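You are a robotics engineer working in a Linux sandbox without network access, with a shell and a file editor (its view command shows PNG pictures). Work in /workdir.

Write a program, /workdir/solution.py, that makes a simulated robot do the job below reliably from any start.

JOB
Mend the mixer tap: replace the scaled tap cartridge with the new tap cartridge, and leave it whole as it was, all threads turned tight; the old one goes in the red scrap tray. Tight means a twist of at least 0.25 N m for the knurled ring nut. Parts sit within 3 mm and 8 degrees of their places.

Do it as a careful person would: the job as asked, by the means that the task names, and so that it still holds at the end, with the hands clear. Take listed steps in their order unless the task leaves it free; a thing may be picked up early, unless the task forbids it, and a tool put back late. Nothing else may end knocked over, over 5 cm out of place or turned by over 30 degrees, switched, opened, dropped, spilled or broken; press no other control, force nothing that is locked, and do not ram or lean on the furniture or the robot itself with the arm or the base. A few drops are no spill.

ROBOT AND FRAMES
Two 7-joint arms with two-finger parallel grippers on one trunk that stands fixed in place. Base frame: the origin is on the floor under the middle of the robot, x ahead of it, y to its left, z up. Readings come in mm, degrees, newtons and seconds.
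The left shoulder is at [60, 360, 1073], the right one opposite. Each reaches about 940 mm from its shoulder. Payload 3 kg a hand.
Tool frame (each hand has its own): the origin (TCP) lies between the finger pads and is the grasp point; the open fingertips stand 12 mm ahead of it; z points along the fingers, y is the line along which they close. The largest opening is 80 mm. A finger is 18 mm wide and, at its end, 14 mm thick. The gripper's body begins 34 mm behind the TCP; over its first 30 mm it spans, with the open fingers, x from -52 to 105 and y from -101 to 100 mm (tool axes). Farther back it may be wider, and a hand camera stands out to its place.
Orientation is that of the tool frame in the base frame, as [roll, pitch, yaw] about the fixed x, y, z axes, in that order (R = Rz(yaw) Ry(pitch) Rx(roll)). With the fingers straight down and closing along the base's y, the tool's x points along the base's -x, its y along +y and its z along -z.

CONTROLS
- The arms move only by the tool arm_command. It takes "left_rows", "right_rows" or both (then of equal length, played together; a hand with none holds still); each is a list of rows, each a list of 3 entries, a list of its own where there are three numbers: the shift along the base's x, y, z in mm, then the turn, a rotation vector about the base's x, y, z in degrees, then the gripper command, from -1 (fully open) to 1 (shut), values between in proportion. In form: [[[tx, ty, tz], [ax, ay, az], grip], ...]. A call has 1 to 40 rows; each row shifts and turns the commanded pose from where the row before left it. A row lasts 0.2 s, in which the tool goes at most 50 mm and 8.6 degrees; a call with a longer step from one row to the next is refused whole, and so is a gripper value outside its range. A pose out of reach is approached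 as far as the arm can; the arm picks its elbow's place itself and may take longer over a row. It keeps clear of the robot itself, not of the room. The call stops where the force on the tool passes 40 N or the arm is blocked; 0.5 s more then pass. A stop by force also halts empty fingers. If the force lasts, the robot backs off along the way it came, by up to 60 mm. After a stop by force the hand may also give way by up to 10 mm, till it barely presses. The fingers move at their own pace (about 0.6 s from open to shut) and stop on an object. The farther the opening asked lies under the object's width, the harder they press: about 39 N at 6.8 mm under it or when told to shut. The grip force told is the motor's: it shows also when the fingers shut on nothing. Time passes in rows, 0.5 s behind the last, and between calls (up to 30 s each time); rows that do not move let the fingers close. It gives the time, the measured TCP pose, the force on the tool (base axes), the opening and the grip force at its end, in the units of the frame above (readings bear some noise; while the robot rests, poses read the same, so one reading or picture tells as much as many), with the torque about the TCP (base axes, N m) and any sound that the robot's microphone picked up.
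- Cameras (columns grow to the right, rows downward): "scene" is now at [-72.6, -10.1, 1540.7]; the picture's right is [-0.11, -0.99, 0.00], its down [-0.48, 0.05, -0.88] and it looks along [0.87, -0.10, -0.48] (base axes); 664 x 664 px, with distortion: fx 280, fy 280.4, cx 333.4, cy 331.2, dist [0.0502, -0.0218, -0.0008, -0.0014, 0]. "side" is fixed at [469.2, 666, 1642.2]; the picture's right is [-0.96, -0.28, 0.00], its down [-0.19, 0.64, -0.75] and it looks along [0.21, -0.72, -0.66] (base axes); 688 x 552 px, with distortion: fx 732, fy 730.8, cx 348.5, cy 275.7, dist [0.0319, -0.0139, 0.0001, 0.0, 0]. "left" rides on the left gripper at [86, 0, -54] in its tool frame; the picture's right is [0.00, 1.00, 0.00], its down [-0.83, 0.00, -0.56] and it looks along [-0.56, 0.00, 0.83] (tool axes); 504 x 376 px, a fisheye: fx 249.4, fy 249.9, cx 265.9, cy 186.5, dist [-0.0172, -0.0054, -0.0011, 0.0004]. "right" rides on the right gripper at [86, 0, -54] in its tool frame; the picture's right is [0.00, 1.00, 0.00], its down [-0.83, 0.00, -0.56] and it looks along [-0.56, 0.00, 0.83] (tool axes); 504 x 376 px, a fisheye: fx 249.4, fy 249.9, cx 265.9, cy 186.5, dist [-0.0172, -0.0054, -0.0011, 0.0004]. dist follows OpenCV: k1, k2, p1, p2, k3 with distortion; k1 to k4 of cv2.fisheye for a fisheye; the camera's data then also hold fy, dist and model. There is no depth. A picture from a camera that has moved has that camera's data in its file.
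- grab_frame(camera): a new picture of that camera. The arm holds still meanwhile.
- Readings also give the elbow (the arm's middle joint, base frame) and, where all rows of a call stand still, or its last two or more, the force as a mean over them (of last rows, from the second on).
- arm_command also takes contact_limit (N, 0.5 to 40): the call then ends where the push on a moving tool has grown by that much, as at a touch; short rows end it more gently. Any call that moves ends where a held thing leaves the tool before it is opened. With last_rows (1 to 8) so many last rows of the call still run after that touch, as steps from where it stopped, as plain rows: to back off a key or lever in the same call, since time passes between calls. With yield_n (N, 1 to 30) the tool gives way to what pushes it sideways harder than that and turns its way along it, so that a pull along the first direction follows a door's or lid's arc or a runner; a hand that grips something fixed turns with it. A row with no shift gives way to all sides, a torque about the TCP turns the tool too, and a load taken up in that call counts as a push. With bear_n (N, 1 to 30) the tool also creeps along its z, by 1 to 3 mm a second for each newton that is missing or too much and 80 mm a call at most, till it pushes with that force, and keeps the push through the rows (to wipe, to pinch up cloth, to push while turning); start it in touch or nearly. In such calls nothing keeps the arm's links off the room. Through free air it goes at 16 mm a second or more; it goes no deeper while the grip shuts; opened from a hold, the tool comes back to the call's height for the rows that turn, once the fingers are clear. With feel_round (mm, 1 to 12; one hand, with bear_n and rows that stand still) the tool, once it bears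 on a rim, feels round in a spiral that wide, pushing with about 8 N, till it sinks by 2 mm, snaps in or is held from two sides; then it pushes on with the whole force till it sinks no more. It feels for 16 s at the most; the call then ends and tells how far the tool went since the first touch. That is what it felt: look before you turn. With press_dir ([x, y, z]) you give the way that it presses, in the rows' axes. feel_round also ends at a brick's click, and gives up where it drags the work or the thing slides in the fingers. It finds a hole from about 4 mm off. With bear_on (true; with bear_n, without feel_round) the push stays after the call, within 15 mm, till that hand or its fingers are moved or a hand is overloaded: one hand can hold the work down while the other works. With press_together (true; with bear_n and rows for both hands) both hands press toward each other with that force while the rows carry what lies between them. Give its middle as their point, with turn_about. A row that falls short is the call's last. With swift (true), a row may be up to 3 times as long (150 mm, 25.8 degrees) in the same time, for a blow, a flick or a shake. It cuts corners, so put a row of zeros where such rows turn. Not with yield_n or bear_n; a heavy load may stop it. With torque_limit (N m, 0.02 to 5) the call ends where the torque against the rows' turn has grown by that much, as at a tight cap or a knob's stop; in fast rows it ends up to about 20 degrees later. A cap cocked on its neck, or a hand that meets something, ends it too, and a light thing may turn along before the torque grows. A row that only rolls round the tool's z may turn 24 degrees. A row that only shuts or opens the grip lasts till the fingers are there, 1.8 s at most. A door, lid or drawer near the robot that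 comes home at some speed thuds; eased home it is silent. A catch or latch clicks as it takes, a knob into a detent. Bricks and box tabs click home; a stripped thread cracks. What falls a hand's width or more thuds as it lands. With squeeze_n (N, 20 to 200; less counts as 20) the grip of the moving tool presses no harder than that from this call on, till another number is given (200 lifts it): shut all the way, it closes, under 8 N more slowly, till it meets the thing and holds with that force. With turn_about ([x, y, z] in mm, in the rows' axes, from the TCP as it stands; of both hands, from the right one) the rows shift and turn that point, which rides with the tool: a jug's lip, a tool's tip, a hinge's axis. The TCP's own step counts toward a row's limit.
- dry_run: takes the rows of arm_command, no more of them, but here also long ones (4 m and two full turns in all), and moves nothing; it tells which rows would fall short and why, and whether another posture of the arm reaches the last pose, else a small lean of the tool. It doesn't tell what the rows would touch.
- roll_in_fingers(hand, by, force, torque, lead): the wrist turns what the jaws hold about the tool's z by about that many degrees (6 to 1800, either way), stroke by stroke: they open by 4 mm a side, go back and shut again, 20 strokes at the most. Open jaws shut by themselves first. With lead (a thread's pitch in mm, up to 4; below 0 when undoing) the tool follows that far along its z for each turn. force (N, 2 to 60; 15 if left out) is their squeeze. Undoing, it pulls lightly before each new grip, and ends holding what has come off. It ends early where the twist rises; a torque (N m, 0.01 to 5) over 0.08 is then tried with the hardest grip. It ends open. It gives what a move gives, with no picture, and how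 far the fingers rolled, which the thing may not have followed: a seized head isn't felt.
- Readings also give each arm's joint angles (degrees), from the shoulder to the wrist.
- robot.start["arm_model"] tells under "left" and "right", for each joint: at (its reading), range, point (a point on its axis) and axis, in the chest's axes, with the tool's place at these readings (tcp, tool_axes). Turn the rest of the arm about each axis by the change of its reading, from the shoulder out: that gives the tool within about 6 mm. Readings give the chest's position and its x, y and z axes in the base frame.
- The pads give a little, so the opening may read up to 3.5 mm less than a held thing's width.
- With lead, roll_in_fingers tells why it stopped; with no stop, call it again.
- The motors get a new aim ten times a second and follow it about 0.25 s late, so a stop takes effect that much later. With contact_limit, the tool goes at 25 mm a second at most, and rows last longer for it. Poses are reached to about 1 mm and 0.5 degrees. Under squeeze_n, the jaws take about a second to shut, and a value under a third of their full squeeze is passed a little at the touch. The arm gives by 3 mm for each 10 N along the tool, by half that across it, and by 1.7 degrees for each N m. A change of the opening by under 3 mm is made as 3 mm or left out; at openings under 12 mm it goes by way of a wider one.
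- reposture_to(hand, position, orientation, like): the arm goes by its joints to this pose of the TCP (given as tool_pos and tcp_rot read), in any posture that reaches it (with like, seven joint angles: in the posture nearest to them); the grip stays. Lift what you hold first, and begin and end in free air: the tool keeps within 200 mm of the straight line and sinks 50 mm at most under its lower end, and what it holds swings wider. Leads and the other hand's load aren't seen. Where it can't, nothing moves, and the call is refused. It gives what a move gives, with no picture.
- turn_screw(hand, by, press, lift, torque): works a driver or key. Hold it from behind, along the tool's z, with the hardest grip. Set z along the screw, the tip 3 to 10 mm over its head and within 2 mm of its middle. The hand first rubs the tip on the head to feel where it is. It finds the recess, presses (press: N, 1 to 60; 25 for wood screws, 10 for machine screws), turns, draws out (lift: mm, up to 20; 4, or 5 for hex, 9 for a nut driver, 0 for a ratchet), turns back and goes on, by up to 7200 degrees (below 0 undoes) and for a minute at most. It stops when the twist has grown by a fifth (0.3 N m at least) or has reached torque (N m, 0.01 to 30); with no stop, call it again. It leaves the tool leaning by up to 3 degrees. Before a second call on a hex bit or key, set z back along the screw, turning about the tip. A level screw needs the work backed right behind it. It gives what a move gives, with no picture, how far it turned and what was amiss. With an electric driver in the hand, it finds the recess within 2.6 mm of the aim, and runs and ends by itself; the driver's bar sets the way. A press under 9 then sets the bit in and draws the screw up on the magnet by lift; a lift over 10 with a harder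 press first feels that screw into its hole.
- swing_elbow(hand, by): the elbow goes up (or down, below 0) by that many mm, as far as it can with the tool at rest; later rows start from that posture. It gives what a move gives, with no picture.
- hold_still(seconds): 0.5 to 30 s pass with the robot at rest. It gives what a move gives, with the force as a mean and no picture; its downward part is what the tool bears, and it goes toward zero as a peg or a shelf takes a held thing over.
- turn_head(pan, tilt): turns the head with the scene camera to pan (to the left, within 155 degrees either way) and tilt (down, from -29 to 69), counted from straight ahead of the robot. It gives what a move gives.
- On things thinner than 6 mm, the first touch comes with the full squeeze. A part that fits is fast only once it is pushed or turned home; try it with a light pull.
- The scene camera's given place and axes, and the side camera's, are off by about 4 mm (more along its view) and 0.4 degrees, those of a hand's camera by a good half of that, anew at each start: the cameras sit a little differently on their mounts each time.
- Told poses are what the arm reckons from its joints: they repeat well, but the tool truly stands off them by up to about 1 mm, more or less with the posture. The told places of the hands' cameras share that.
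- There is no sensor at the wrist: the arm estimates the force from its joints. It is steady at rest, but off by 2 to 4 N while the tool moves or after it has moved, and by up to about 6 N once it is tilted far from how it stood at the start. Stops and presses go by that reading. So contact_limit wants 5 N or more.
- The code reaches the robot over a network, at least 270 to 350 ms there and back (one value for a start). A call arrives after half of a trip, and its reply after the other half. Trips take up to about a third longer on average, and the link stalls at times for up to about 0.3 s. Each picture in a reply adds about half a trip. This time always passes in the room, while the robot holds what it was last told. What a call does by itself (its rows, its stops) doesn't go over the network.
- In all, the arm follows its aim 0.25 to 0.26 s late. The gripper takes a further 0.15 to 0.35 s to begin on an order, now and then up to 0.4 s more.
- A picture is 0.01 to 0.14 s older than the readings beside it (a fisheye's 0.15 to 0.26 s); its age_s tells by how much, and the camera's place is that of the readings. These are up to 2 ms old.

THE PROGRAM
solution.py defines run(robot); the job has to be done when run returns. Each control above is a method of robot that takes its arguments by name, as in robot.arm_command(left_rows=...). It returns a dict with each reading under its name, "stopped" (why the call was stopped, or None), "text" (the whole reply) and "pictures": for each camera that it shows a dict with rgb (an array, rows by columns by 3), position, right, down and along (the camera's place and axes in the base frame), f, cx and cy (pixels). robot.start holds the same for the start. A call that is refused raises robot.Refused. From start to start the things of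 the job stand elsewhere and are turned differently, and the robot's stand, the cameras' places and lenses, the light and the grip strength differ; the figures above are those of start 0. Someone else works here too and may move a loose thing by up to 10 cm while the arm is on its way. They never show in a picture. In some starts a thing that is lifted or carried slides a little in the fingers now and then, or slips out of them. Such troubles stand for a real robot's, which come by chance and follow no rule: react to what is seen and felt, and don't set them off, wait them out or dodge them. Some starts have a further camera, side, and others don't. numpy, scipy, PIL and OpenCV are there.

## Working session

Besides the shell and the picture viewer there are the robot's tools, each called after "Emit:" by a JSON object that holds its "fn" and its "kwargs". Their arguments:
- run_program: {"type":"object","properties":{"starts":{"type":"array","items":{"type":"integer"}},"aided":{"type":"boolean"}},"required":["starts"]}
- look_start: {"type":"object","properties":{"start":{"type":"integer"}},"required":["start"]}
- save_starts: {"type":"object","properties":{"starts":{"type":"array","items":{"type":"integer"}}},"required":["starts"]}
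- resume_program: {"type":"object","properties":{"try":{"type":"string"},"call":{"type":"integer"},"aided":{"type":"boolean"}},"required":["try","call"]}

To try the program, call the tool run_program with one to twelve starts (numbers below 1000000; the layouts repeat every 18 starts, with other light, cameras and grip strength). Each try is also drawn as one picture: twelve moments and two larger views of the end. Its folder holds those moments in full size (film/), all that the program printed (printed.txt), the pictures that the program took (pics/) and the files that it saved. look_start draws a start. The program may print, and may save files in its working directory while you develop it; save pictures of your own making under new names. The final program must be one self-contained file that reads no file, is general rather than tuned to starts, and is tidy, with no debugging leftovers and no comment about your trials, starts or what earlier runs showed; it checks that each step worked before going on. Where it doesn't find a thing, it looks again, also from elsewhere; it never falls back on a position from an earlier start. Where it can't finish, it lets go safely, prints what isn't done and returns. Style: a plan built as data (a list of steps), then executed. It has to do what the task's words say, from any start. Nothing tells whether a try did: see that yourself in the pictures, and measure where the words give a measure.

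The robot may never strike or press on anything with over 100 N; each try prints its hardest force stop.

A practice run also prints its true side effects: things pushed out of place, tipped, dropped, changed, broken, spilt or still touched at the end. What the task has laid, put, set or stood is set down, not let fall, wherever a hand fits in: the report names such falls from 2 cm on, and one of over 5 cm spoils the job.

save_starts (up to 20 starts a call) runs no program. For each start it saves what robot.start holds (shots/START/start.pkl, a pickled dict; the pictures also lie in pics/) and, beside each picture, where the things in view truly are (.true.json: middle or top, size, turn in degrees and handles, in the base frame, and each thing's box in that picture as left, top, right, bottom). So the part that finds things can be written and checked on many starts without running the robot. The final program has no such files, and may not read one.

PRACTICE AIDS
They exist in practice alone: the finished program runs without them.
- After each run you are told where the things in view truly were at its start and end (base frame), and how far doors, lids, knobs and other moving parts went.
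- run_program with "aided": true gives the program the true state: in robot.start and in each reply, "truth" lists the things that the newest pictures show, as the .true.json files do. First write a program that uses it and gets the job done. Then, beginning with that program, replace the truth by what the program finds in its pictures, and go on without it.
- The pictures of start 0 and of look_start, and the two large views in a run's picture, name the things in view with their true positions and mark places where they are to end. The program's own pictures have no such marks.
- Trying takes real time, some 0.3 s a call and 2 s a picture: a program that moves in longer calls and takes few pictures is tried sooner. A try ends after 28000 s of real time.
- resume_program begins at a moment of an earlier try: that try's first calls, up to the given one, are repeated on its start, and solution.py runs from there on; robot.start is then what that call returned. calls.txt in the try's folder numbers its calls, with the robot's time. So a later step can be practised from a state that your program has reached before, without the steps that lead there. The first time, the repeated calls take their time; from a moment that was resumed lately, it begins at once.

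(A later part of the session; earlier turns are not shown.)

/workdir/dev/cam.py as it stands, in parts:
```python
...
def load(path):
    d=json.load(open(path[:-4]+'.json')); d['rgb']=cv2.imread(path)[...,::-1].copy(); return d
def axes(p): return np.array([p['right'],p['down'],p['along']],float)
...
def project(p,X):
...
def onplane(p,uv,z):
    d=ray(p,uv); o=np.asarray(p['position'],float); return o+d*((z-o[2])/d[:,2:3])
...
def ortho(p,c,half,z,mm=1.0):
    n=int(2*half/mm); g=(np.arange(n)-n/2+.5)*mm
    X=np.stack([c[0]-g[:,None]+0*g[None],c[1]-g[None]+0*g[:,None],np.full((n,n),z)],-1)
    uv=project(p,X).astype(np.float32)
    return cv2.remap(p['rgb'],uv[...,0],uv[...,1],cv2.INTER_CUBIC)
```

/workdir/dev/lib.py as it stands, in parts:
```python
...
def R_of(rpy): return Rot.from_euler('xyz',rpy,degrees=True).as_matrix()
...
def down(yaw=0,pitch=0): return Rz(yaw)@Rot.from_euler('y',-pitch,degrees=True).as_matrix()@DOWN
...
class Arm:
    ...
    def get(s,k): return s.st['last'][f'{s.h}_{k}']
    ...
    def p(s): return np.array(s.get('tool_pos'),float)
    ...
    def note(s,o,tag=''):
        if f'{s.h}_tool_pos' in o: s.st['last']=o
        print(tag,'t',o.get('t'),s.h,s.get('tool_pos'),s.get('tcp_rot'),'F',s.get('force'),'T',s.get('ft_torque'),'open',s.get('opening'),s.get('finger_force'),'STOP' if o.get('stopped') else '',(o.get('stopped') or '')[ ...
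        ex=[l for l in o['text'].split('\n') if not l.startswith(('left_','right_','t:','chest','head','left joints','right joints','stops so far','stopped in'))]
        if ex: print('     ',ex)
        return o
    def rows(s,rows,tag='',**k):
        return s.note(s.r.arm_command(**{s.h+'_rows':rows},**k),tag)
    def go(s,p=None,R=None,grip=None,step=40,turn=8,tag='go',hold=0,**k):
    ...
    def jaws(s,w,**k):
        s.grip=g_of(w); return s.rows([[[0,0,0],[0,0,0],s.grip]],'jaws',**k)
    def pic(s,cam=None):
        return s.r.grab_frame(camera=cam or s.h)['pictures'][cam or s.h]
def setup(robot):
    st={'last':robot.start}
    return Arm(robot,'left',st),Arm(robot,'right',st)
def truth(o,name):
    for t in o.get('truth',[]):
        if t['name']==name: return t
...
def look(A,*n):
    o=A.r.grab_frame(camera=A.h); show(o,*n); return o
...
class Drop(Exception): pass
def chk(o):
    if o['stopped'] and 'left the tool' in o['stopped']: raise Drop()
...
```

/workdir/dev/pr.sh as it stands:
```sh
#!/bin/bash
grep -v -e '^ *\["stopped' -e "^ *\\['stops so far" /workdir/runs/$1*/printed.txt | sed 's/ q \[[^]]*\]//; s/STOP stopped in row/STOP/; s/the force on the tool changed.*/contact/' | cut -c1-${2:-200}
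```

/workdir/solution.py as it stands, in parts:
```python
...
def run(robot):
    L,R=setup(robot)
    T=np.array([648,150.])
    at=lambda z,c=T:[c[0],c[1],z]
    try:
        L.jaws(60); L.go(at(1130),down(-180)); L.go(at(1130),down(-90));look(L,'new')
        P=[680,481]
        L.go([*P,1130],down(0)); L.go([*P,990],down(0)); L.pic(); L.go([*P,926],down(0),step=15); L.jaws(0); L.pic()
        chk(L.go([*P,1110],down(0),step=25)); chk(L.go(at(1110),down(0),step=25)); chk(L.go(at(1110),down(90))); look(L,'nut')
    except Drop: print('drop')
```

Emit:
{"fn": "resume_program", "kwargs": {"try": "010_start10", "call": 137, "aided": true}}

```text
start 10: the program ran to its end; ended at 260 s after 14 calls; force stops 0; side effects: mt nut is still touched; picture: runs/011_start10/film.png
truly, at the start (base frame, mm): new tap cartridge middle [522.0, 143.0, 945.0], turned 116.0 degrees; tap dome middle [648.0, 150.0, 1036.0], turned -90.0 degrees; tap lever middle [648.0, 189.0, 1077.0], turned -90.0 degrees; tray top [614.0, -97.0, 914.0], turned 173.0 degrees; red scrap tray middle [614.0, -97.0, 922.0], turned 173.0 degrees
truly, at the end (base frame, mm): new tap cartridge middle [647.0, 149.0, 1041.0], turned -90.0 degrees; knurled ring nut middle [649.0, 151.0, 1105.0], turned 122.0 degrees; tap dome middle [690.0, 391.0, 927.0], turned -86.0 degrees; tap lever middle [596.0, 373.0, 927.0], turned 22.0 degrees; scaled tap cartridge middle [614.0, -97.0, 949.0], turned -87.0 degrees; tray top [615.0, -98.0, 914.0], turned 173.0 degrees; tap leaflet middle [940.0, 99.0, 1043.0], turned -97.0 degrees; red scrap tray middle [615.0, -98.0, 922.0], turned 173.0 degrees
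truly, parts that move: top left new kitchen units drawer slides from 0 (shut) to 475 (open) mm: 0 at the start, 0 to 0 on the way, 0 at the end; second left new kitchen units drawer slides from 0 (shut) to 475 (open) mm: 0 at the start, 0 to 0 on the way, 0 at the end
jaws t 234.8 left [647.4, 149.1, 1057.2] [179.9, -0.7, -0.2] F [0.3, 0.4, 0.0] T [-0.28, 0.15, 0.01] open 60.5 0.0  
go t 236.0 left [648.3, 150.9, 1115.7] [-179.9, 0.6, -0.3] F [0.8, -0.2, -0.6] T [0.06, 0.18, -0.29] open 60.5 0.0  
go t 239.4 left [649.0, 149.6, 1129.9] [179.7, 0.2, 90.0] F [0.0, -0.7, -0.4] T [0.03, -0.02, -0.2] open 60.5 0.0  
   TRUE new tap cartridge [647.0, 149.0, 1041.0] -90.0 0 [1006.0, 1076.0]
go t 243.2 left [679.4, 481.0, 1129.9] [-179.7, -0.1, -179.7] F [-0.6, 0.3, -0.5] T [-0.22, -0.04, -0.01] open 60.5 0.1  
go t 244.8 left [680.8, 480.9, 990.6] [179.6, 0.1, 179.6] F [-0.3, -1.7, 1.1] T [-0.13, 0.11, 0.01] open 60.5 0.2  
go t 247.2 left [679.9, 480.7, 925.5] [-179.8, -0.1, -179.7] F [0.4, -0.8, 1.3] T [-0.3, 0.16, 0.0] open 60.5 0.0  
jaws t 249.2 left [679.6, 480.6, 925.4] [-179.8, -0.1, -179.7] F [0.3, -0.8, 1.5] T [-0.32, 0.17, -0.02] open 47.3 38.4  
go t 252.1 left [679.2, 481.0, 1110.8] [-179.8, 0.0, 179.8] F [-0.9, 0.8, -1.2] T [-0.39, -0.01, -0.13] open 47.3 37.7  
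go t 255.8 left [648.5, 150.6, 1108.2] [179.8, -0.1, 180.0] F [-0.6, 1.1, -0.4] T [-0.19, -0.04, 0.01] open 47.3 38.7  
go t 259.1 left [648.9, 150.5, 1109.6] [179.9, 0.0, -90.2] F [-0.7, 0.3, -0.8] T [-0.15, -0.11, -0.06] open 47.3 37.9  
   TRUE knurled ring nut [649.0, 151.0, 1105.0] 122.0 0 [1094.0, 1116.0]
```

```bash
cd /workdir; cat > dev/e10.py <<'E'
def run(robot):
    L,R=setup(robot)
    T=np.array([648,150.])
    at=lambda z,c=T:[c[0],c[1],z]
    if L.get('opening')<10: return
    for dx,dy in [(3,0),(0,2),(-1.5,0),(0,0)]:
        print('=====',dx,dy)
        c=T+[dx,dy]
        L.go(at(1075,c),down(90))
        L.go(at(1040,c),down(90),step=2,contact_limit=8)
        look(L,'nut')
        if (dx,dy)!=(0,0): L.go(at(1075,L.p),step=5)
    for i in range(9):
        L.jaws(0)
        o=L.rows([[[0,0,-1.5*20/360],[0,0,-20],1]]*9,'screw',torque_limit=0.6)
        look(L,'nut')
        if o['stopped']: break
        L.jaws(58)
        L.rows([[Z,[0,0,22.5],L.grip]]*8,'ret')
        L.go(at(1045),down(90))
E
cat dev/lib.py dev/e10.py > solution.py
```

```text
(no output)
```

Emit:
{"fn": "resume_program", "kwargs": {"try": "011_start10", "call": 151, "aided": true}}

```text
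start 10: the program ran to its end; ended at 258 s after 0 calls; force stops 1, the hardest at 62 N; side effects: none; picture: runs/012_start10/film.png
truly, at the start (base frame, mm): new tap cartridge middle [522.0, 143.0, 945.0], turned 116.0 degrees; tap dome middle [648.0, 150.0, 1036.0], turned -90.0 degrees; tap lever middle [648.0, 189.0, 1077.0], turned -90.0 degrees; tray top [614.0, -97.0, 914.0], turned 173.0 degrees; red scrap tray middle [614.0, -97.0, 922.0], turned 173.0 degrees
truly, at the end (base frame, mm): new tap cartridge middle [647.0, 149.0, 1041.0], turned -90.0 degrees; knurled ring nut middle [670.0, 491.0, 921.0], turned 35.0 degrees; tap dome middle [690.0, 391.0, 927.0], turned -86.0 degrees; tap lever middle [596.0, 373.0, 927.0], turned 22.0 degrees; scaled tap cartridge middle [614.0, -97.0, 949.0], turned -87.0 degrees; tray top [615.0, -98.0, 914.0], turned 173.0 degrees; tap leaflet middle [940.0, 99.0, 1043.0], turned -97.0 degrees; red scrap tray middle [615.0, -98.0, 922.0], turned 173.0 degrees
truly, parts that move: top left new kitchen units drawer slides from 0 (shut) to 475 (open) mm: 0 at the start, 0 to 0 on the way, 0 at the end; second left new kitchen units drawer slides from 0 (shut) to 475 (open) mm: 0 at the start, 0 to 0 on the way, 0 at the end
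```

```bash
cd /workdir; dev/pr.sh 012 | grep -v -e ^ret -e ^jaws
```

```text
(no output)
```

```bash
cd /workdir; cat >> dev/lib.py <<'E'
def where(A,name):
    for cam in (A.h,'scene','side'):
        t=truth(A.r.grab_frame(camera=cam),name)
        if t: return t
def fetch(L,name,h,yaw,w,dest,dyaw,hub=0):
    for k in range(5):
        L.jaws(w)
        t=where(L,name); print(t)
        if t['tilt']>5: raise Drop()
        P=t['centre'][:2]; z=t['foot_top_z'][0]
        try:
            L.go([*P,1120],down(yaw)); L.go([*P,z+80],down(yaw)); L.pic(); L.go([*P,z+h],down(yaw),step=15); L.jaws(0); L.pic()
            chk(L.go([*P,1115],down(yaw),step=25)); chk(L.go([*dest,1115],down(dyaw),step=25)); look(L,name); return
        except Drop: print('drop'); L.go([*L.p[:2],1120])
E
python3 - <<'E'
s=open('/workdir/dev/e10.py').read()
s=s.replace("    if L.get('opening')<10: return\n","    L.jaws(60); L.go(at(1130),down(-180)); L.go(at(1130),down(-90))\n    fetch(L,'knurled ring nut',17,90,60,T,90)\n")
open('/workdir/dev/e10.py','w').write(s)
E
cat dev/lib.py dev/e10.py > solution.py
```

```text
(no output)
```

Emit:
{"fn": "resume_program", "kwargs": {"try": "010_start10", "call": 137, "aided": true}}

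```text
start 10: the program ran to its end; ended at 352 s after 68 calls; force stops 0; side effects: mt nut is still touched; picture: runs/013_start10/film.png
truly, at the start (base frame, mm): new tap cartridge middle [522.0, 143.0, 945.0], turned 116.0 degrees; tap dome middle [648.0, 150.0, 1036.0], turned -90.0 degrees; tap lever middle [648.0, 189.0, 1077.0], turned -90.0 degrees; tray top [614.0, -97.0, 914.0], turned 173.0 degrees; red scrap tray middle [614.0, -97.0, 922.0], turned 173.0 degrees
truly, at the end (base frame, mm): new tap cartridge middle [647.0, 149.0, 1041.0], turned -90.0 degrees; knurled ring nut middle [648.0, 150.0, 1034.0], turned 26.0 degrees; tap dome middle [690.0, 391.0, 927.0], turned -86.0 degrees; tap lever middle [596.0, 373.0, 927.0], turned 22.0 degrees; scaled tap cartridge middle [614.0, -97.0, 949.0], turned -87.0 degrees; tray top [615.0, -98.0, 914.0], turned 173.0 degrees; red scrap tray middle [615.0, -98.0, 922.0], turned 173.0 degrees; tap leaflet middle [940.0, 99.0, 1043.0], turned -97.0 degrees
truly, parts that move: top left new kitchen units drawer slides from 0 (shut) to 475 (open) mm: 0 at the start, 0 to 0 on the way, 0 at the end; second left new kitchen units drawer slides from 0 (shut) to 475 (open) mm: 0 at the start, 0 to 0 on the way, 0 at the end
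90.3] F [0.0, 0.0, -0.4] T [-0.23, 0.06, -0.02] open 58.5 0.1  
jaws t 318.3 left [648.5, 150.2, 1045.2] [179.6, 0.1, -90.7] F [0.2, -0.6, -0.8] T [-0.23, 0.08, -0.01] open 46.6 37.9  
screw t 320.9 left [648.3, 148.7, 1044.2] [179.6, -0.1, 89.2] F [1.3, -2.9, 1.8] T [-0.31, 0.11, -0.21] open 46.6 37.6  
   TRUE knurled ring nut [648.0, 150.0, 1036.0] 32.0 0 [1025.0, 1046.0]
jaws t 324.3 left [648.3, 148.7, 1044.3] [179.7, -0.1, 88.7] F [-0.8, 0.9, 0.9] T [-0.37, 0.01, -0.18] open 57.6 0.0  
ret t 326.7 left [648.4, 150.3, 1043.9] [179.8, -0.2, -90.0] F [0.0, 0.5, 0.6] T [-0.28, -0.04, -0.03] open 57.6 0.0  
go t 327.7 left [647.6, 150.1, 1045.1] [179.8, -0.2, -90.5] F [0.2, 0.1, 0.5] T [-0.18, -0.06, -0.14] open 57.6 0.0  
jaws t 329.8 left [648.4, 149.9, 1044.9] [179.8, 0.1, -90.5] F [-0.9, -0.6, -0.1] T [-0.15, -0.67, -0.01] open 46.6 38.2  
screw t 332.4 left [648.1, 148.8, 1044.4] [179.7, 0.0, 88.9] F [1.8, -4.1, -0.5] T [-0.06, -0.49, -0.2] open 46.6 37.9  
   TRUE knurled ring nut [648.0, 150.0, 1035.0] -149.0 0 [1024.0, 1046.0]
jaws t 335.1 left [648.1, 148.8, 1044.4] [179.9, 0.1, 88.5] F [-2.1, 0.7, -0.8] T [-0.13, -0.26, -0.2] open 57.6 0.1  
ret t 337.5 left [647.6, 150.0, 1044.0] [-179.9, 0.2, -90.2] F [1.0, -1.0, -0.5] T [-0.03, 0.1, -0.13] open 57.6 0.2  
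go t 338.6 left [648.6, 150.4, 1045.2] [179.9, 0.1, -90.4] F [0.2, -1.0, 0.0] T [0.01, 0.0, -0.14] open 57.6 0.0  
jaws t 340.5 left [648.2, 150.4, 1044.9] [179.8, 0.1, -90.4] F [-2.4, -0.5, 2.3] T [0.05, 0.26, -0.19] open 46.6 37.7  
screw t 343.2 left [648.2, 150.0, 1043.9] [179.7, 0.1, 89.9] F [1.4, -0.4, 0.6] T [-0.37, -0.26, 0.09] open 46.6 37.2  
   TRUE knurled ring nut [648.0, 150.0, 1034.0] 35.0 0 [1023.0, 1045.0]
jaws t 345.1 left [648.2, 150.1, 1043.8] [179.8, 0.0, 89.7] F [-0.2, 0.7, 0.7] T [-0.32, 0.03, -0.2] open 57.4 0.1  
ret t 347.5 left [647.7, 150.9, 1044.0] [-179.9, -0.1, -90.1] F [0.6, 0.7, 0.2] T [-0.38, 0.02, -0.42] open 57.4 0.1  
go t 348.7 left [648.0, 149.7, 1044.8] [179.8, 0.1, -90.2] F [-0.3, 1.2, -0.3] T [-0.37, -0.18, -0.29] open 57.4 0.0  
jaws t 350.6 left [648.1, 149.7, 1044.9] [179.6, 0.0, -90.2] F [0.0, 1.0, -0.4] T [-0.4, -0.64, -0.12] open 46.4 37.7  
screw t 351.9 left [648.4, 149.1, 1045.1] [179.9, 0.0, -100.7] F [-1.7, 1.6, 1.9] T [-0.24, -0.39, -0.38] open 46.4 37.8 STOP stopped in row 2 (left hand): the torque grew by the amount asked; the commanded pose is now the measured one
   TRUE knurled ring nut [648.0, 150.0, 1034.0] 26.0 0 [1023.0, 1045.0]
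```

```bash
cd /workdir; dev/pr.sh 013 | grep -v -e ^ret -e ^jaws
```

```text
go t 236.0 left [648.1, 150.3, 1115.0] [-179.9, 0.6, -0.3] F [0.8, -0.2, -0.7] T [0.06, 0.18, -0.28] open 60.5 0.1  
go t 239.4 left [648.8, 150.7, 1129.8] [180.0, -0.1, 90.2] F [0.4, -1.1, -0.4] T [0.09, 0.01, -0.23] open 60.5 0.1  
{'name': 'knurled ring nut', 'centre': [680.0, 481.0, 921.0], 'size': [47.0, 47.0, 22.0], 'yaw': 32.0, 'tilt': 0, 'foot_top_z': [910.0, 932.0]}
go t 246.4 left [680.5, 481.6, 1120.5] [-180.0, 0.0, -90.0] F [-1.1, -0.3, 0.1] T [-0.31, 0.0, -0.21] open 60.5 0.1  
go t 248.0 left [680.3, 481.1, 990.8] [-179.9, 0.0, -90.2] F [0.5, -0.1, 0.4] T [-0.11, 0.07, -0.05] open 60.5 0.0  
go t 250.4 left [680.1, 481.0, 926.6] [180.0, 0.0, -90.2] F [-0.4, 0.6, 1.3] T [-0.23, -0.08, -0.2] open 60.5 0.0  
go t 255.2 left [680.0, 481.1, 1115.2] [179.9, 0.0, -89.7] F [-0.4, -0.3, -1.2] T [-0.11, 0.04, -0.13] open 46.4 38.1  
go t 258.9 left [647.8, 149.4, 1115.2] [179.9, 0.1, -90.1] F [-0.6, 0.2, -1.3] T [-0.11, -0.08, -0.06] open 46.4 38.3  
   TRUE knurled ring nut [648.0, 150.0, 1110.0] 32.0 0 [1099.0, 1121.0]
===== 3 0
go t 260.6 left [650.4, 150.0, 1075.3] [-180.0, 0.0, -90.1] F [0.2, 0.8, -0.4] T [-0.35, 0.07, -0.23] open 46.4 38.1  
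go t 263.9 left [650.7, 150.0, 1056.2] [179.9, 0.1, -90.1] F [0.1, 0.2, 2.7] T [-0.13, 0.04, -0.13] open 46.4 38.1 STOP 12 (left hand): contact
   TRUE knurled ring nut [650.0, 150.0, 1051.0] 32.0 0 [1040.0, 1062.0]
go t 266.0 left [650.6, 149.8, 1075.0] [-180.0, 0.1, -90.1] F [-0.1, 0.3, -0.7] T [-0.02, 0.09, -0.16] open 46.4 38.4  
===== 0 2
go t 267.0 left [648.4, 151.9, 1074.8] [179.9, 0.1, -90.1] F [0.2, -0.3, 0.1] T [0.05, 0.08, -0.3] open 46.4 37.8  
go t 270.9 left [648.6, 151.9, 1051.6] [-179.9, -0.4, -89.7] F [0.1, 0.5, 2.0] T [0.07, 0.09, -0.19] open 46.4 38.2 STOP 16 (left hand): contact
   TRUE knurled ring nut [648.0, 152.0, 1046.0] 33.0 1 [1035.0, 1057.0]
go t 273.3 left [648.4, 152.0, 1074.6] [-179.9, -0.3, -89.7] F [0.5, -0.1, -1.0] T [0.02, 0.09, -0.09] open 46.4 38.2  
===== -1.5 0
go t 274.4 left [646.3, 150.3, 1075.7] [-179.9, -0.3, -89.7] F [0.9, 0.5, -1.1] T [-0.07, 0.1, -0.03] open 46.4 38.2  
go t 278.3 left [647.6, 149.5, 1050.0] [-180.0, 0.0, -90.0] F [1.0, -0.9, 1.7] T [-0.04, 0.03, -0.15] open 46.4 38.4 STOP 15 (left hand): contact
   TRUE knurled ring nut [647.0, 150.0, 1044.0] 32.0 0 [1034.0, 1055.0]
go t 280.6 left [646.7, 150.1, 1074.9] [-180.0, 0.0, -90.0] F [-0.9, -0.3, -0.1] T [-0.19, 0.0, -0.21] open 46.4 38.1  
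===== 0 0
go t 281.7 left [647.9, 150.5, 1075.8] [-180.0, 0.0, -90.0] F [-0.9, 0.6, -0.1] T [-0.28, 0.01, -0.24] open 46.4 38.3  
go t 286.3 left [648.2, 149.6, 1044.4] [-180.0, 0.0, -90.0] F [1.3, 0.4, 1.3] T [-0.09, 0.2, -0.08] open 46.4 37.5 STOP 18 (left hand): contact
   TRUE knurled ring nut [648.0, 150.0, 1039.0] 33.0 0 [1028.0, 1049.0]
screw t 290.4 left [648.2, 149.0, 1043.6] [179.8, 0.3, 89.7] F [5.5, -1.9, -1.2] T [-0.17, 0.18, -0.05] open 46.4 38.0  
   TRUE knurled ring nut [648.0, 150.0, 1038.0] -148.0 0 [1027.0, 1049.0]
go t 296.2 left [648.6, 150.0, 1044.5] [-179.9, 0.1, -90.1] F [0.4, 0.2, 0.5] T [-0.23, 0.25, -0.11] open 58.5 0.0  
screw t 300.9 left [648.1, 148.9, 1043.6] [179.9, 0.1, 89.5] F [0.4, -2.8, -1.3] T [-0.08, 0.02, 0.08] open 46.4 38.2  
   TRUE knurled ring nut [648.0, 150.0, 1037.0] 32.0 0 [1026.0, 1048.0]
go t 306.4 left [648.4, 149.7, 1044.7] [-180.0, 0.0, -90.2] F [0.1, -0.3, 0.6] T [0.06, -0.05, -0.13] open 58.5 0.1  
screw t 311.1 left [648.3, 149.0, 1043.8] [179.9, 0.0, 89.3] F [-1.3, -2.1, 0.4] T [-0.08, 0.18, -0.07] open 46.4 37.7  
   TRUE knurled ring nut [648.0, 150.0, 1036.0] -148.0 0 [1026.0, 1047.0]
go t 316.3 left [649.0, 150.3, 1045.3] [179.7, 0.1, -90.3] F [0.0, 0.0, -0.4] T [-0.23, 0.06, -0.02] open 58.5 0.1  
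screw t 320.9 left [648.3, 148.7, 1044.2] [179.6, -0.1, 89.2] F [1.3, -2.9, 1.8] T [-0.31, 0.11, -0.21] open 46.6 37.6  
   TRUE knurled ring nut [648.0, 150.0, 1036.0] 32.0 0 [1025.0, 1046.0]
go t 327.7 left [647.6, 150.1, 1045.1] [179.8, -0.2, -90.5] F [0.2, 0.1, 0.5] T [-0.18, -0.06, -0.14] open 57.6 0.0  
screw t 332.4 left [648.1, 148.8, 1044.4] [179.7, 0.0, 88.9] F [1.8, -4.1, -0.5] T [-0.06, -0.49, -0.2] open 46.6 37.9  
   TRUE knurled ring nut [648.0, 150.0, 1035.0] -149.0 0 [1024.0, 1046.0]
go t 338.6 left [648.6, 150.4, 1045.2] [179.9, 0.1, -90.4] F [0.2, -1.0, 0.0] T [0.01, 0.0, -0.14] open 57.6 0.0  
screw t 343.2 left [648.2, 150.0, 1043.9] [179.7, 0.1, 89.9] F [1.4, -0.4, 0.6] T [-0.37, -0.26, 0.09] open 46.6 37.2  
   TRUE knurled ring nut [648.0, 150.0, 1034.0] 35.0 0 [1023.0, 1045.0]
go t 348.7 left [648.0, 149.7, 1044.8] [179.8, 0.1, -90.2] F [-0.3, 1.2, -0.3] T [-0.37, -0.18, -0.29] open 57.4 0.0  
screw t 351.9 left [648.4, 149.1, 1045.1] [179.9, 0.0, -100.7] F [-1.7, 1.6, 1.9] T [-0.24, -0.39, -0.38] open 46.4 37.8 STOP 2 (left hand): the torque grew by the amount asked; the commanded pose is 
   TRUE knurled ring nut [648.0, 150.0, 1034.0] 26.0 0 [1023.0, 1045.0]
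```

```bash
cd /workdir; cat > dev/e11.py <<'E'
def run(robot):
    L,R=setup(robot)
    T=np.array([648,150.])
    at=lambda z,c=T:[c[0],c[1],z]
    L.jaws(58); L.go(at(1044.5),down(0)); L.jaws(0)
    for i in range(6): L.rows([[Z,[0,0,1],1]],'undo')
    L.rows([[Z,[0,0,5],1]]*12,'undo'); look(L,'nut')
    L.rows([[Z,[0,0,-5],1]]*4,'tight')
    for i in range(14): L.rows([[Z,[0,0,-2.5],1]]*2,'tight')
    look(L,'nut')
    L.rows([[Z,[0,0,5],1]]*16,'undo'); look(L,'nut')
    L.jaws(58); L.go(at(1044.5),down(0))
    o=L.note(robot.roll_in_fingers(hand='left',by=360,force=25,torque=0.5,lead=1.5),'roll'); look(L,'nut')
    o=L.note(robot.roll_in_fingers(hand='left',by=90,force=25,torque=0.5,lead=1.5),'roll'); look(L,'nut')
    o=L.note(robot.roll_in_fingers(hand='left',by=90,force=25,torque=0.8,lead=1.5),'roll'); look(L,'nut')
E
cat dev/lib.py dev/e11.py > solution.py
```

```text
(no output)
```

Emit:
{"fn": "resume_program", "kwargs": {"try": "013_start10", "call": 205, "aided": true}}

```text
start 10: the program ran to its end; ended at 445 s after 37 calls; force stops 0; side effects: none; picture: runs/014_start10/film.png
truly, at the start (base frame, mm): new tap cartridge middle [522.0, 143.0, 945.0], turned 116.0 degrees; tap dome middle [648.0, 150.0, 1036.0], turned -90.0 degrees; tap lever middle [648.0, 189.0, 1077.0], turned -90.0 degrees; tray top [614.0, -97.0, 914.0], turned 173.0 degrees; red scrap tray middle [614.0, -97.0, 922.0], turned 173.0 degrees
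truly, at the end (base frame, mm): new tap cartridge middle [647.0, 149.0, 1041.0], turned -91.0 degrees; knurled ring nut middle [648.0, 150.0, 1034.0], turned 31.0 degrees; tap dome middle [690.0, 391.0, 927.0], turned -86.0 degrees; tap lever middle [596.0, 373.0, 927.0], turned 22.0 degrees; scaled tap cartridge middle [614.0, -97.0, 949.0], turned -87.0 degrees; tray top [615.0, -98.0, 914.0], turned 173.0 degrees; red scrap tray middle [615.0, -98.0, 922.0], turned 173.0 degrees; tap leaflet middle [940.0, 99.0, 1043.0], turned -97.0 degrees
truly, parts that move: top left new kitchen units drawer slides from 0 (shut) to 475 (open) mm: 0 at the start, 0 to 0 on the way, 0 at the end; second left new kitchen units drawer slides from 0 (shut) to 475 (open) mm: 0 at the start, 0 to 0 on the way, 0 at the end
7, 0.1, -157.8] F [1.8, -3.8, -1.0] T [-0.4, 0.03, 0.31] open 46.2 35.7  
tight t 378.0 left [649.1, 149.9, 1044.1] [-179.7, 0.1, -162.5] F [3.3, -4.2, 0.1] T [-0.17, 0.14, 0.73] open 46.2 35.9  
tight t 379.2 left [649.2, 149.8, 1044.1] [-179.6, 0.2, -167.4] F [4.0, -4.2, 0.9] T [-0.5, 0.11, 0.6] open 46.4 36.8  
tight t 380.5 left [648.9, 149.7, 1044.1] [-179.7, 0.3, -172.7] F [1.8, -4.9, -0.2] T [0.0, 0.1, 0.38] open 46.9 37.8  
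tight t 381.9 left [648.5, 149.6, 1044.2] [-179.8, 0.2, -178.0] F [2.0, -3.5, 0.0] T [-0.35, 0.15, 0.36] open 46.9 37.7  
tight t 383.2 left [648.6, 149.5, 1044.2] [-179.8, 0.2, 177.1] F [0.9, -5.1, -0.9] T [-0.15, 0.25, 0.17] open 46.6 38.0  
tight t 384.5 left [648.8, 149.5, 1044.2] [-179.8, 0.2, 172.1] F [1.0, -4.5, 0.5] T [-0.28, 0.24, 0.16] open 46.4 36.3  
tight t 385.7 left [648.9, 149.4, 1044.2] [-179.7, 0.2, 167.4] F [0.3, -3.7, 0.7] T [-0.21, 0.16, 0.42] open 46.6 36.8  
tight t 386.9 left [648.4, 149.5, 1044.2] [-179.6, 0.2, 162.2] F [0.2, -2.8, 0.1] T [-0.21, 0.11, 0.45] open 46.9 38.4  
tight t 388.2 left [648.1, 149.6, 1044.2] [-179.7, 0.0, 156.7] F [-1.8, -4.0, 0.2] T [-0.16, 0.18, 0.3] open 46.6 37.5  
   TRUE knurled ring nut [648.0, 150.0, 1034.0] 27.0 0 [1023.0, 1045.0]
undo t 392.8 left [648.6, 150.0, 1044.3] [-179.9, 0.1, -123.9] F [-2.7, -1.2, 0.5] T [-0.53, -0.63, -0.13] open 46.2 35.9  
   TRUE knurled ring nut [648.0, 150.0, 1034.0] 67.0 0 [1024.0, 1045.0]
jaws t 394.7 left [648.6, 150.1, 1044.2] [-179.9, 0.1, -123.9] F [-0.3, 0.2, 0.4] T [-0.3, -0.09, -0.08] open 58.3 0.0  
go t 397.2 left [647.3, 150.4, 1044.2] [-180.0, 0.1, 179.9] F [-0.3, 0.3, 0.2] T [-0.16, 0.1, -0.1] open 58.3 0.2  
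roll t 414.9 left [648.2, 149.4, 1044.1] [180.0, 0.0, 175.5] F [-0.3, -0.1, -0.3] T [-0.09, -0.02, -0.1] open 70.6 0.1 STOP the twist at the wrist rose to the torque asked for
      ['fingers rolled: 49.0', 'strokes: 2', 'stopped: the twist at the wrist rose to the torque asked for']
   TRUE knurled ring nut [648.0, 150.0, 1034.0] 33.0 0 [1023.0, 1045.0]
roll t 433.6 left [648.3, 150.6, 1044.2] [179.9, 0.0, 86.1] F [-0.4, -0.1, -0.5] T [-0.29, -0.17, 0.05] open 70.6 0.1  
      ['fingers rolled: 90.0', 'strokes: 3']
   TRUE knurled ring nut [648.0, 150.0, 1034.0] 32.0 0 [1023.0, 1045.0]
roll t 443.9 left [646.9, 148.6, 1044.0] [-180.0, -0.3, -3.8] F [-0.7, 0.2, 0.0] T [-0.25, 0.25, -0.05] open 70.6 0.1  
      ['fingers rolled: 90.0', 'strokes: 2']
   TRUE knurled ring nut [648.0, 150.0, 1034.0] 31.0 0 [1023.0, 1045.0]
```

```bash
cd /workdir; dev/pr.sh 014 300 | sed 's/left \[[^]]*\]//' | head -24
```

```text
jaws t 353.8  [179.5, -0.2, -100.1] F [-0.8, 0.5, 1.0] T [-0.11, -0.16, -0.05] open 58.3 0.2  
go t 356.7  [-179.8, 0.1, 180.0] F [0.4, 0.3, 0.3] T [-0.16, 0.04, -0.17] open 58.3 0.1  
jaws t 358.6  [-179.8, 0.1, 179.9] F [1.2, -2.9, -0.4] T [0.19, 0.03, 0.16] open 46.9 38.2  
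undo t 359.7  [-179.8, 0.1, 180.0] F [1.1, -2.6, -0.5] T [0.03, 0.02, -0.6] open 46.9 38.1  
undo t 360.7  [-179.8, 0.1, -178.8] F [0.5, -2.3, -0.2] T [-0.25, 0.07, -0.69] open 46.9 37.7  
undo t 361.8  [-179.8, 0.1, -177.8] F [-1.5, -2.0, 0.0] T [-0.32, 0.1, -0.71] open 46.9 37.9  
undo t 362.8  [-179.8, 0.1, -176.8] F [1.5, -2.6, -0.4] T [-0.35, 0.11, -0.61] open 46.9 37.9  
undo t 363.8  [-179.8, 0.2, -175.8] F [1.1, -2.8, -0.6] T [-0.2, 0.13, -0.58] open 46.9 38.5  
undo t 364.9  [-179.8, 0.2, -175.0] F [-1.0, -3.1, -0.3] T [-0.28, 0.07, -0.66] open 46.9 38.4  
undo t 368.2  [-179.8, 0.3, -114.2] F [3.5, -4.1, 0.3] T [-0.02, 0.7, -0.03] open 46.2 36.0  
   TRUE knurled ring nut [648.0, 150.0, 1034.0] 77.0 0 [1024.0, 1045.0]
tight t 370.3  [-179.8, 0.2, -133.9] F [-1.3, -2.7, 0.7] T [-0.55, -0.42, -0.25] open 46.2 35.3  
tight t 371.6  [-179.8, 0.2, -138.7] F [3.2, -4.5, 0.6] T [-0.29, -0.1, -0.31] open 46.2 35.8  
tight t 372.9  [-179.8, 0.2, -143.9] F [2.6, -5.2, -0.1] T [-0.21, -0.17, -0.24] open 46.2 35.6  
tight t 374.1  [-179.8, 0.2, -148.9] F [3.4, -5.6, -0.4] T [-0.2, 0.24, -0.18] open 46.2 35.8  
tight t 375.5  [-179.7, 0.2, -153.5] F [-0.2, -3.7, 0.0] T [-0.43, -0.21, 0.1] open 46.2 36.0  
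tight t 376.7  [-179.7, 0.1, -157.8] F [1.8, -3.8, -1.0] T [-0.4, 0.03, 0.31] open 46.2 35.7  
tight t 378.0  [-179.7, 0.1, -162.5] F [3.3, -4.2, 0.1] T [-0.17, 0.14, 0.73] open 46.2 35.9  
tight t 379.2  [-179.6, 0.2, -167.4] F [4.0, -4.2, 0.9] T [-0.5, 0.11, 0.6] open 46.4 36.8  
tight t 380.5  [-179.7, 0.3, -172.7] F [1.8, -4.9, -0.2] T [0.0, 0.1, 0.38] open 46.9 37.8  
tight t 381.9  [-179.8, 0.2, -178.0] F [2.0, -3.5, 0.0] T [-0.35, 0.15, 0.36] open 46.9 37.7  
tight t 383.2  [-179.8, 0.2, 177.1] F [0.9, -5.1, -0.9] T [-0.15, 0.25, 0.17] open 46.6 38.0  
tight t 384.5  [-179.8, 0.2, 172.1] F [1.0, -4.5, 0.5] T [-0.28, 0.24, 0.16] open 46.4 36.3  
tight t 385.7  [-179.7, 0.2, 167.4] F [0.3, -3.7, 0.7] T [-0.21, 0.16, 0.42] open 46.6 36.8  
```

```bash
cd /workdir/dev; cat > calib0.py <<'E'
from cam import *
import glob,sys,re
from scipy.optimize import least_squares
from scipy.spatial.transform import Rotation as Rot
def corrected(p,x):
    A=axes(p); q=dict(p); q['position']=np.array(p['position'])+x[:3]@A
    B=Rot.from_rotvec(np.radians(x[3:6])).as_matrix()@A
    q['right'],q['down'],q['along']=B; return q
def calib(ps,c,z0=935,verbose=True):
    mm=.5;half=140
    n=int(2*half/mm)
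    os_=[cv2.cvtColor(ortho(p,c,half,z0,mm),cv2.COLOR_RGB2GRAY) for p in ps]
    W=lambda i,j:np.array([c[0]-(i-n/2+.5)*mm,c[1]-(j-n/2+.5)*mm,z0])
    M=[]
    for a in range(len(ps)):
      for b in range(a+1,len(ps)):
        for i in range(160,n-160,24):
          for j in range(48,n-48,24):
            t=os_[a][i-16:i+17,j-16:j+17]
            if t.std()<8: continue
            r=cv2.matchTemplate(os_[b][i-40:i+41,j-40:j+41],t,cv2.TM_CCOEFF_NORMED)
            y,x=np.unravel_index(r.argmax(),r.shape)
            if r[y,x]<.85 or min(y,x)<1 or max(y,x)>47: continue
            dy=.5*(r[y-1,x]-r[y+1,x])/(r[y-1,x]-2*r[y,x]+r[y+1,x]);dx=.5*(r[y,x-1]-r[y,x+1])/(r[y,x-1]-2*r[y,x]+r[y,x+1])
            M.append((a,b,project(ps[a],W(i,j)),project(ps[b],W(i+y+dy-24,j+x+dx-24))))
    A=np.array([m[0] for m in M]);B=np.array([m[1] for m in M]);U=np.array([m[2] for m in M]);V=np.array([m[3] for m in M])
    def res(x):
        P=np.zeros((len(M),3));Q=P.copy()
        for k,p in enumerate(ps):
            q=corrected(p,x)
            if (A==k).any():P[A==k]=onplane(q,U[A==k],x[6])
            if (B==k).any():Q[B==k]=onplane(q,V[B==k],x[6])
        return np.r_[(P-Q)[:,:2].ravel(),x[:3]*.1,(x[6]-935)*FIX]
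    r=least_squares(res,np.r_[np.zeros(6),z0],loss='cauchy',f_scale=.3)
    if verbose: print(len(M),r.x.round(2),'med res',np.median(np.abs(r.fun)).round(3), 'tool',(r.x[:3]@np.array([[0,1,0],[-.83,0,-.56],[-.56,0,.83]])).round(2))
    return r.x
FIX=0
if __name__=='__main__':
  for FIX in (0,30):
    calib([load(f'../runs/004_start0/pics/{k:03d}_left.png') for k in (5,7,10,12,43,48,73)],[698,190])
    calib([load(f'../runs/004_start0/pics/{k:03d}_left.png') for k in (5,7,10)],[698,190])
    calib([load(f'../runs/007_start10/pics/{k:03d}_left.png') for k in (3,6,9,25,45)]+[load('../runs/008_start10/pics/131_left.png')],[648,190])
    calib([load(f'../runs/003_start0/pics/{k:03d}_right.png') for k in (19,21,23,26,28,31)],[698,190])
E
python3 calib0.py; python3 - <<'E'
import pickle,numpy as np,sys
sys.path.insert(0,'/workdir/dev')
from lib import R_of
for s in (0,1,2,3,10):
    st=pickle.load(open(f'/workdir/shots/{s}/start.pkl','rb'))
    for h in ('left','right'):
        p=st['pictures'][h];R=R_of(st[h+'_tcp_rot']);print(s,h,((p['position']-np.array(st[h+'_tool_pos']))@R).round(1),(p['along']@R).round(3),p['cx'],p['cy'],p['dist'])
E
```

```text
1691 [ 1.9400e+00  3.2000e+00 -9.5000e+00  2.3000e-01  1.4400e+00 -1.7200e+00
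  9.4997e+02] med res 0.195 tool [ 2.67  1.94 -9.68]
173 [-6.6000e-01  2.5000e-01  4.5100e+01  9.0000e-02  5.3000e-01 -7.5000e-01
  9.8599e+02] med res 0.08 tool [-25.46  -0.66  37.3 ]
1031 [ 7.5300e+00  1.4950e+01 -1.6510e+01  1.7000e-01  2.8300e+00 -3.7200e+00
  9.6793e+02] med res 0.19 tool [ -3.16   7.53 -22.08]
1247 [-8.5000e-01 -3.3000e-01  2.3600e+00  1.1000e-01 -1.2000e-01  3.0000e-01
  9.4299e+02] med res 0.396 tool [-1.05 -0.85  2.14]
1691 [ 1.910e+00  2.930e+00 -9.120e+00  2.300e-01  1.430e+00 -1.700e+00
  9.495e+02] med res 0.194 tool [ 2.67  1.91 -9.21]
173 [ 3.110e+00 -2.631e+01  7.995e+01  1.000e-01  2.450e+00 -3.610e+00
  9.350e+02] med res 0.081 tool [-22.94   3.11  81.09]
1031 [ 7.5300e+00  1.4610e+01 -1.6010e+01  1.7000e-01  2.8300e+00 -3.7200e+00
  9.6732e+02] med res 0.191 tool [ -3.15   7.53 -21.47]
1247 [-8.5000e-01 -3.3000e-01  2.3600e+00  1.1000e-01 -1.2000e-01  3.0000e-01
  9.4299e+02] med res 0.395 tool [-1.04 -0.85  2.14]
0 left [ 85.3  -0.4 -54.7] [-0.562  0.     0.827] 265.9 186.5 [-0.0172 -0.0054 -0.0011  0.0004]
0 right [ 87.2   0.2 -54.4] [-0.562 -0.     0.827] 265.9 186.5 [-0.0172 -0.0054 -0.0011  0.0004]
1 left [ 85.2   0.7 -54.9] [-0.563  0.     0.826] 265.9 186.5 [-0.0172 -0.0054 -0.0011  0.0004]
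1 right [ 86.9  -1.5 -54.2] [-0.563  0.001  0.827] 265.9 186.5 [-0.0172 -0.0054 -0.0011  0.0004]
2 left [ 85.6   0.6 -54.9] [-0.562 -0.002  0.827] 265.9 186.5 [-0.0172 -0.0054 -0.0011  0.0004]
2 right [ 85.7  -1.8 -54.6] [-0.561 -0.001  0.828] 265.9 186.5 [-0.0172 -0.0054 -0.0011  0.0004]
3 left [ 85.8   0.6 -54.7] [-0.563 -0.001  0.827] 265.9 186.5 [-0.0172 -0.0054 -0.0011  0.0004]
3 right [ 86.4  -2.1 -54.2] [-0.562 -0.     0.827] 265.9 186.5 [-0.0172 -0.0054 -0.0011  0.0004]
10 left [ 85.8  -0.5 -54.8] [-0.562  0.001  0.827] 265.9 186.5 [-0.0172 -0.0054 -0.0011  0.0004]
10 right [ 85.    2.2 -54.2] [-0.563  0.     0.826] 265.9 186.5 [-0.0172 -0.0054 -0.0011  0.0004]
```

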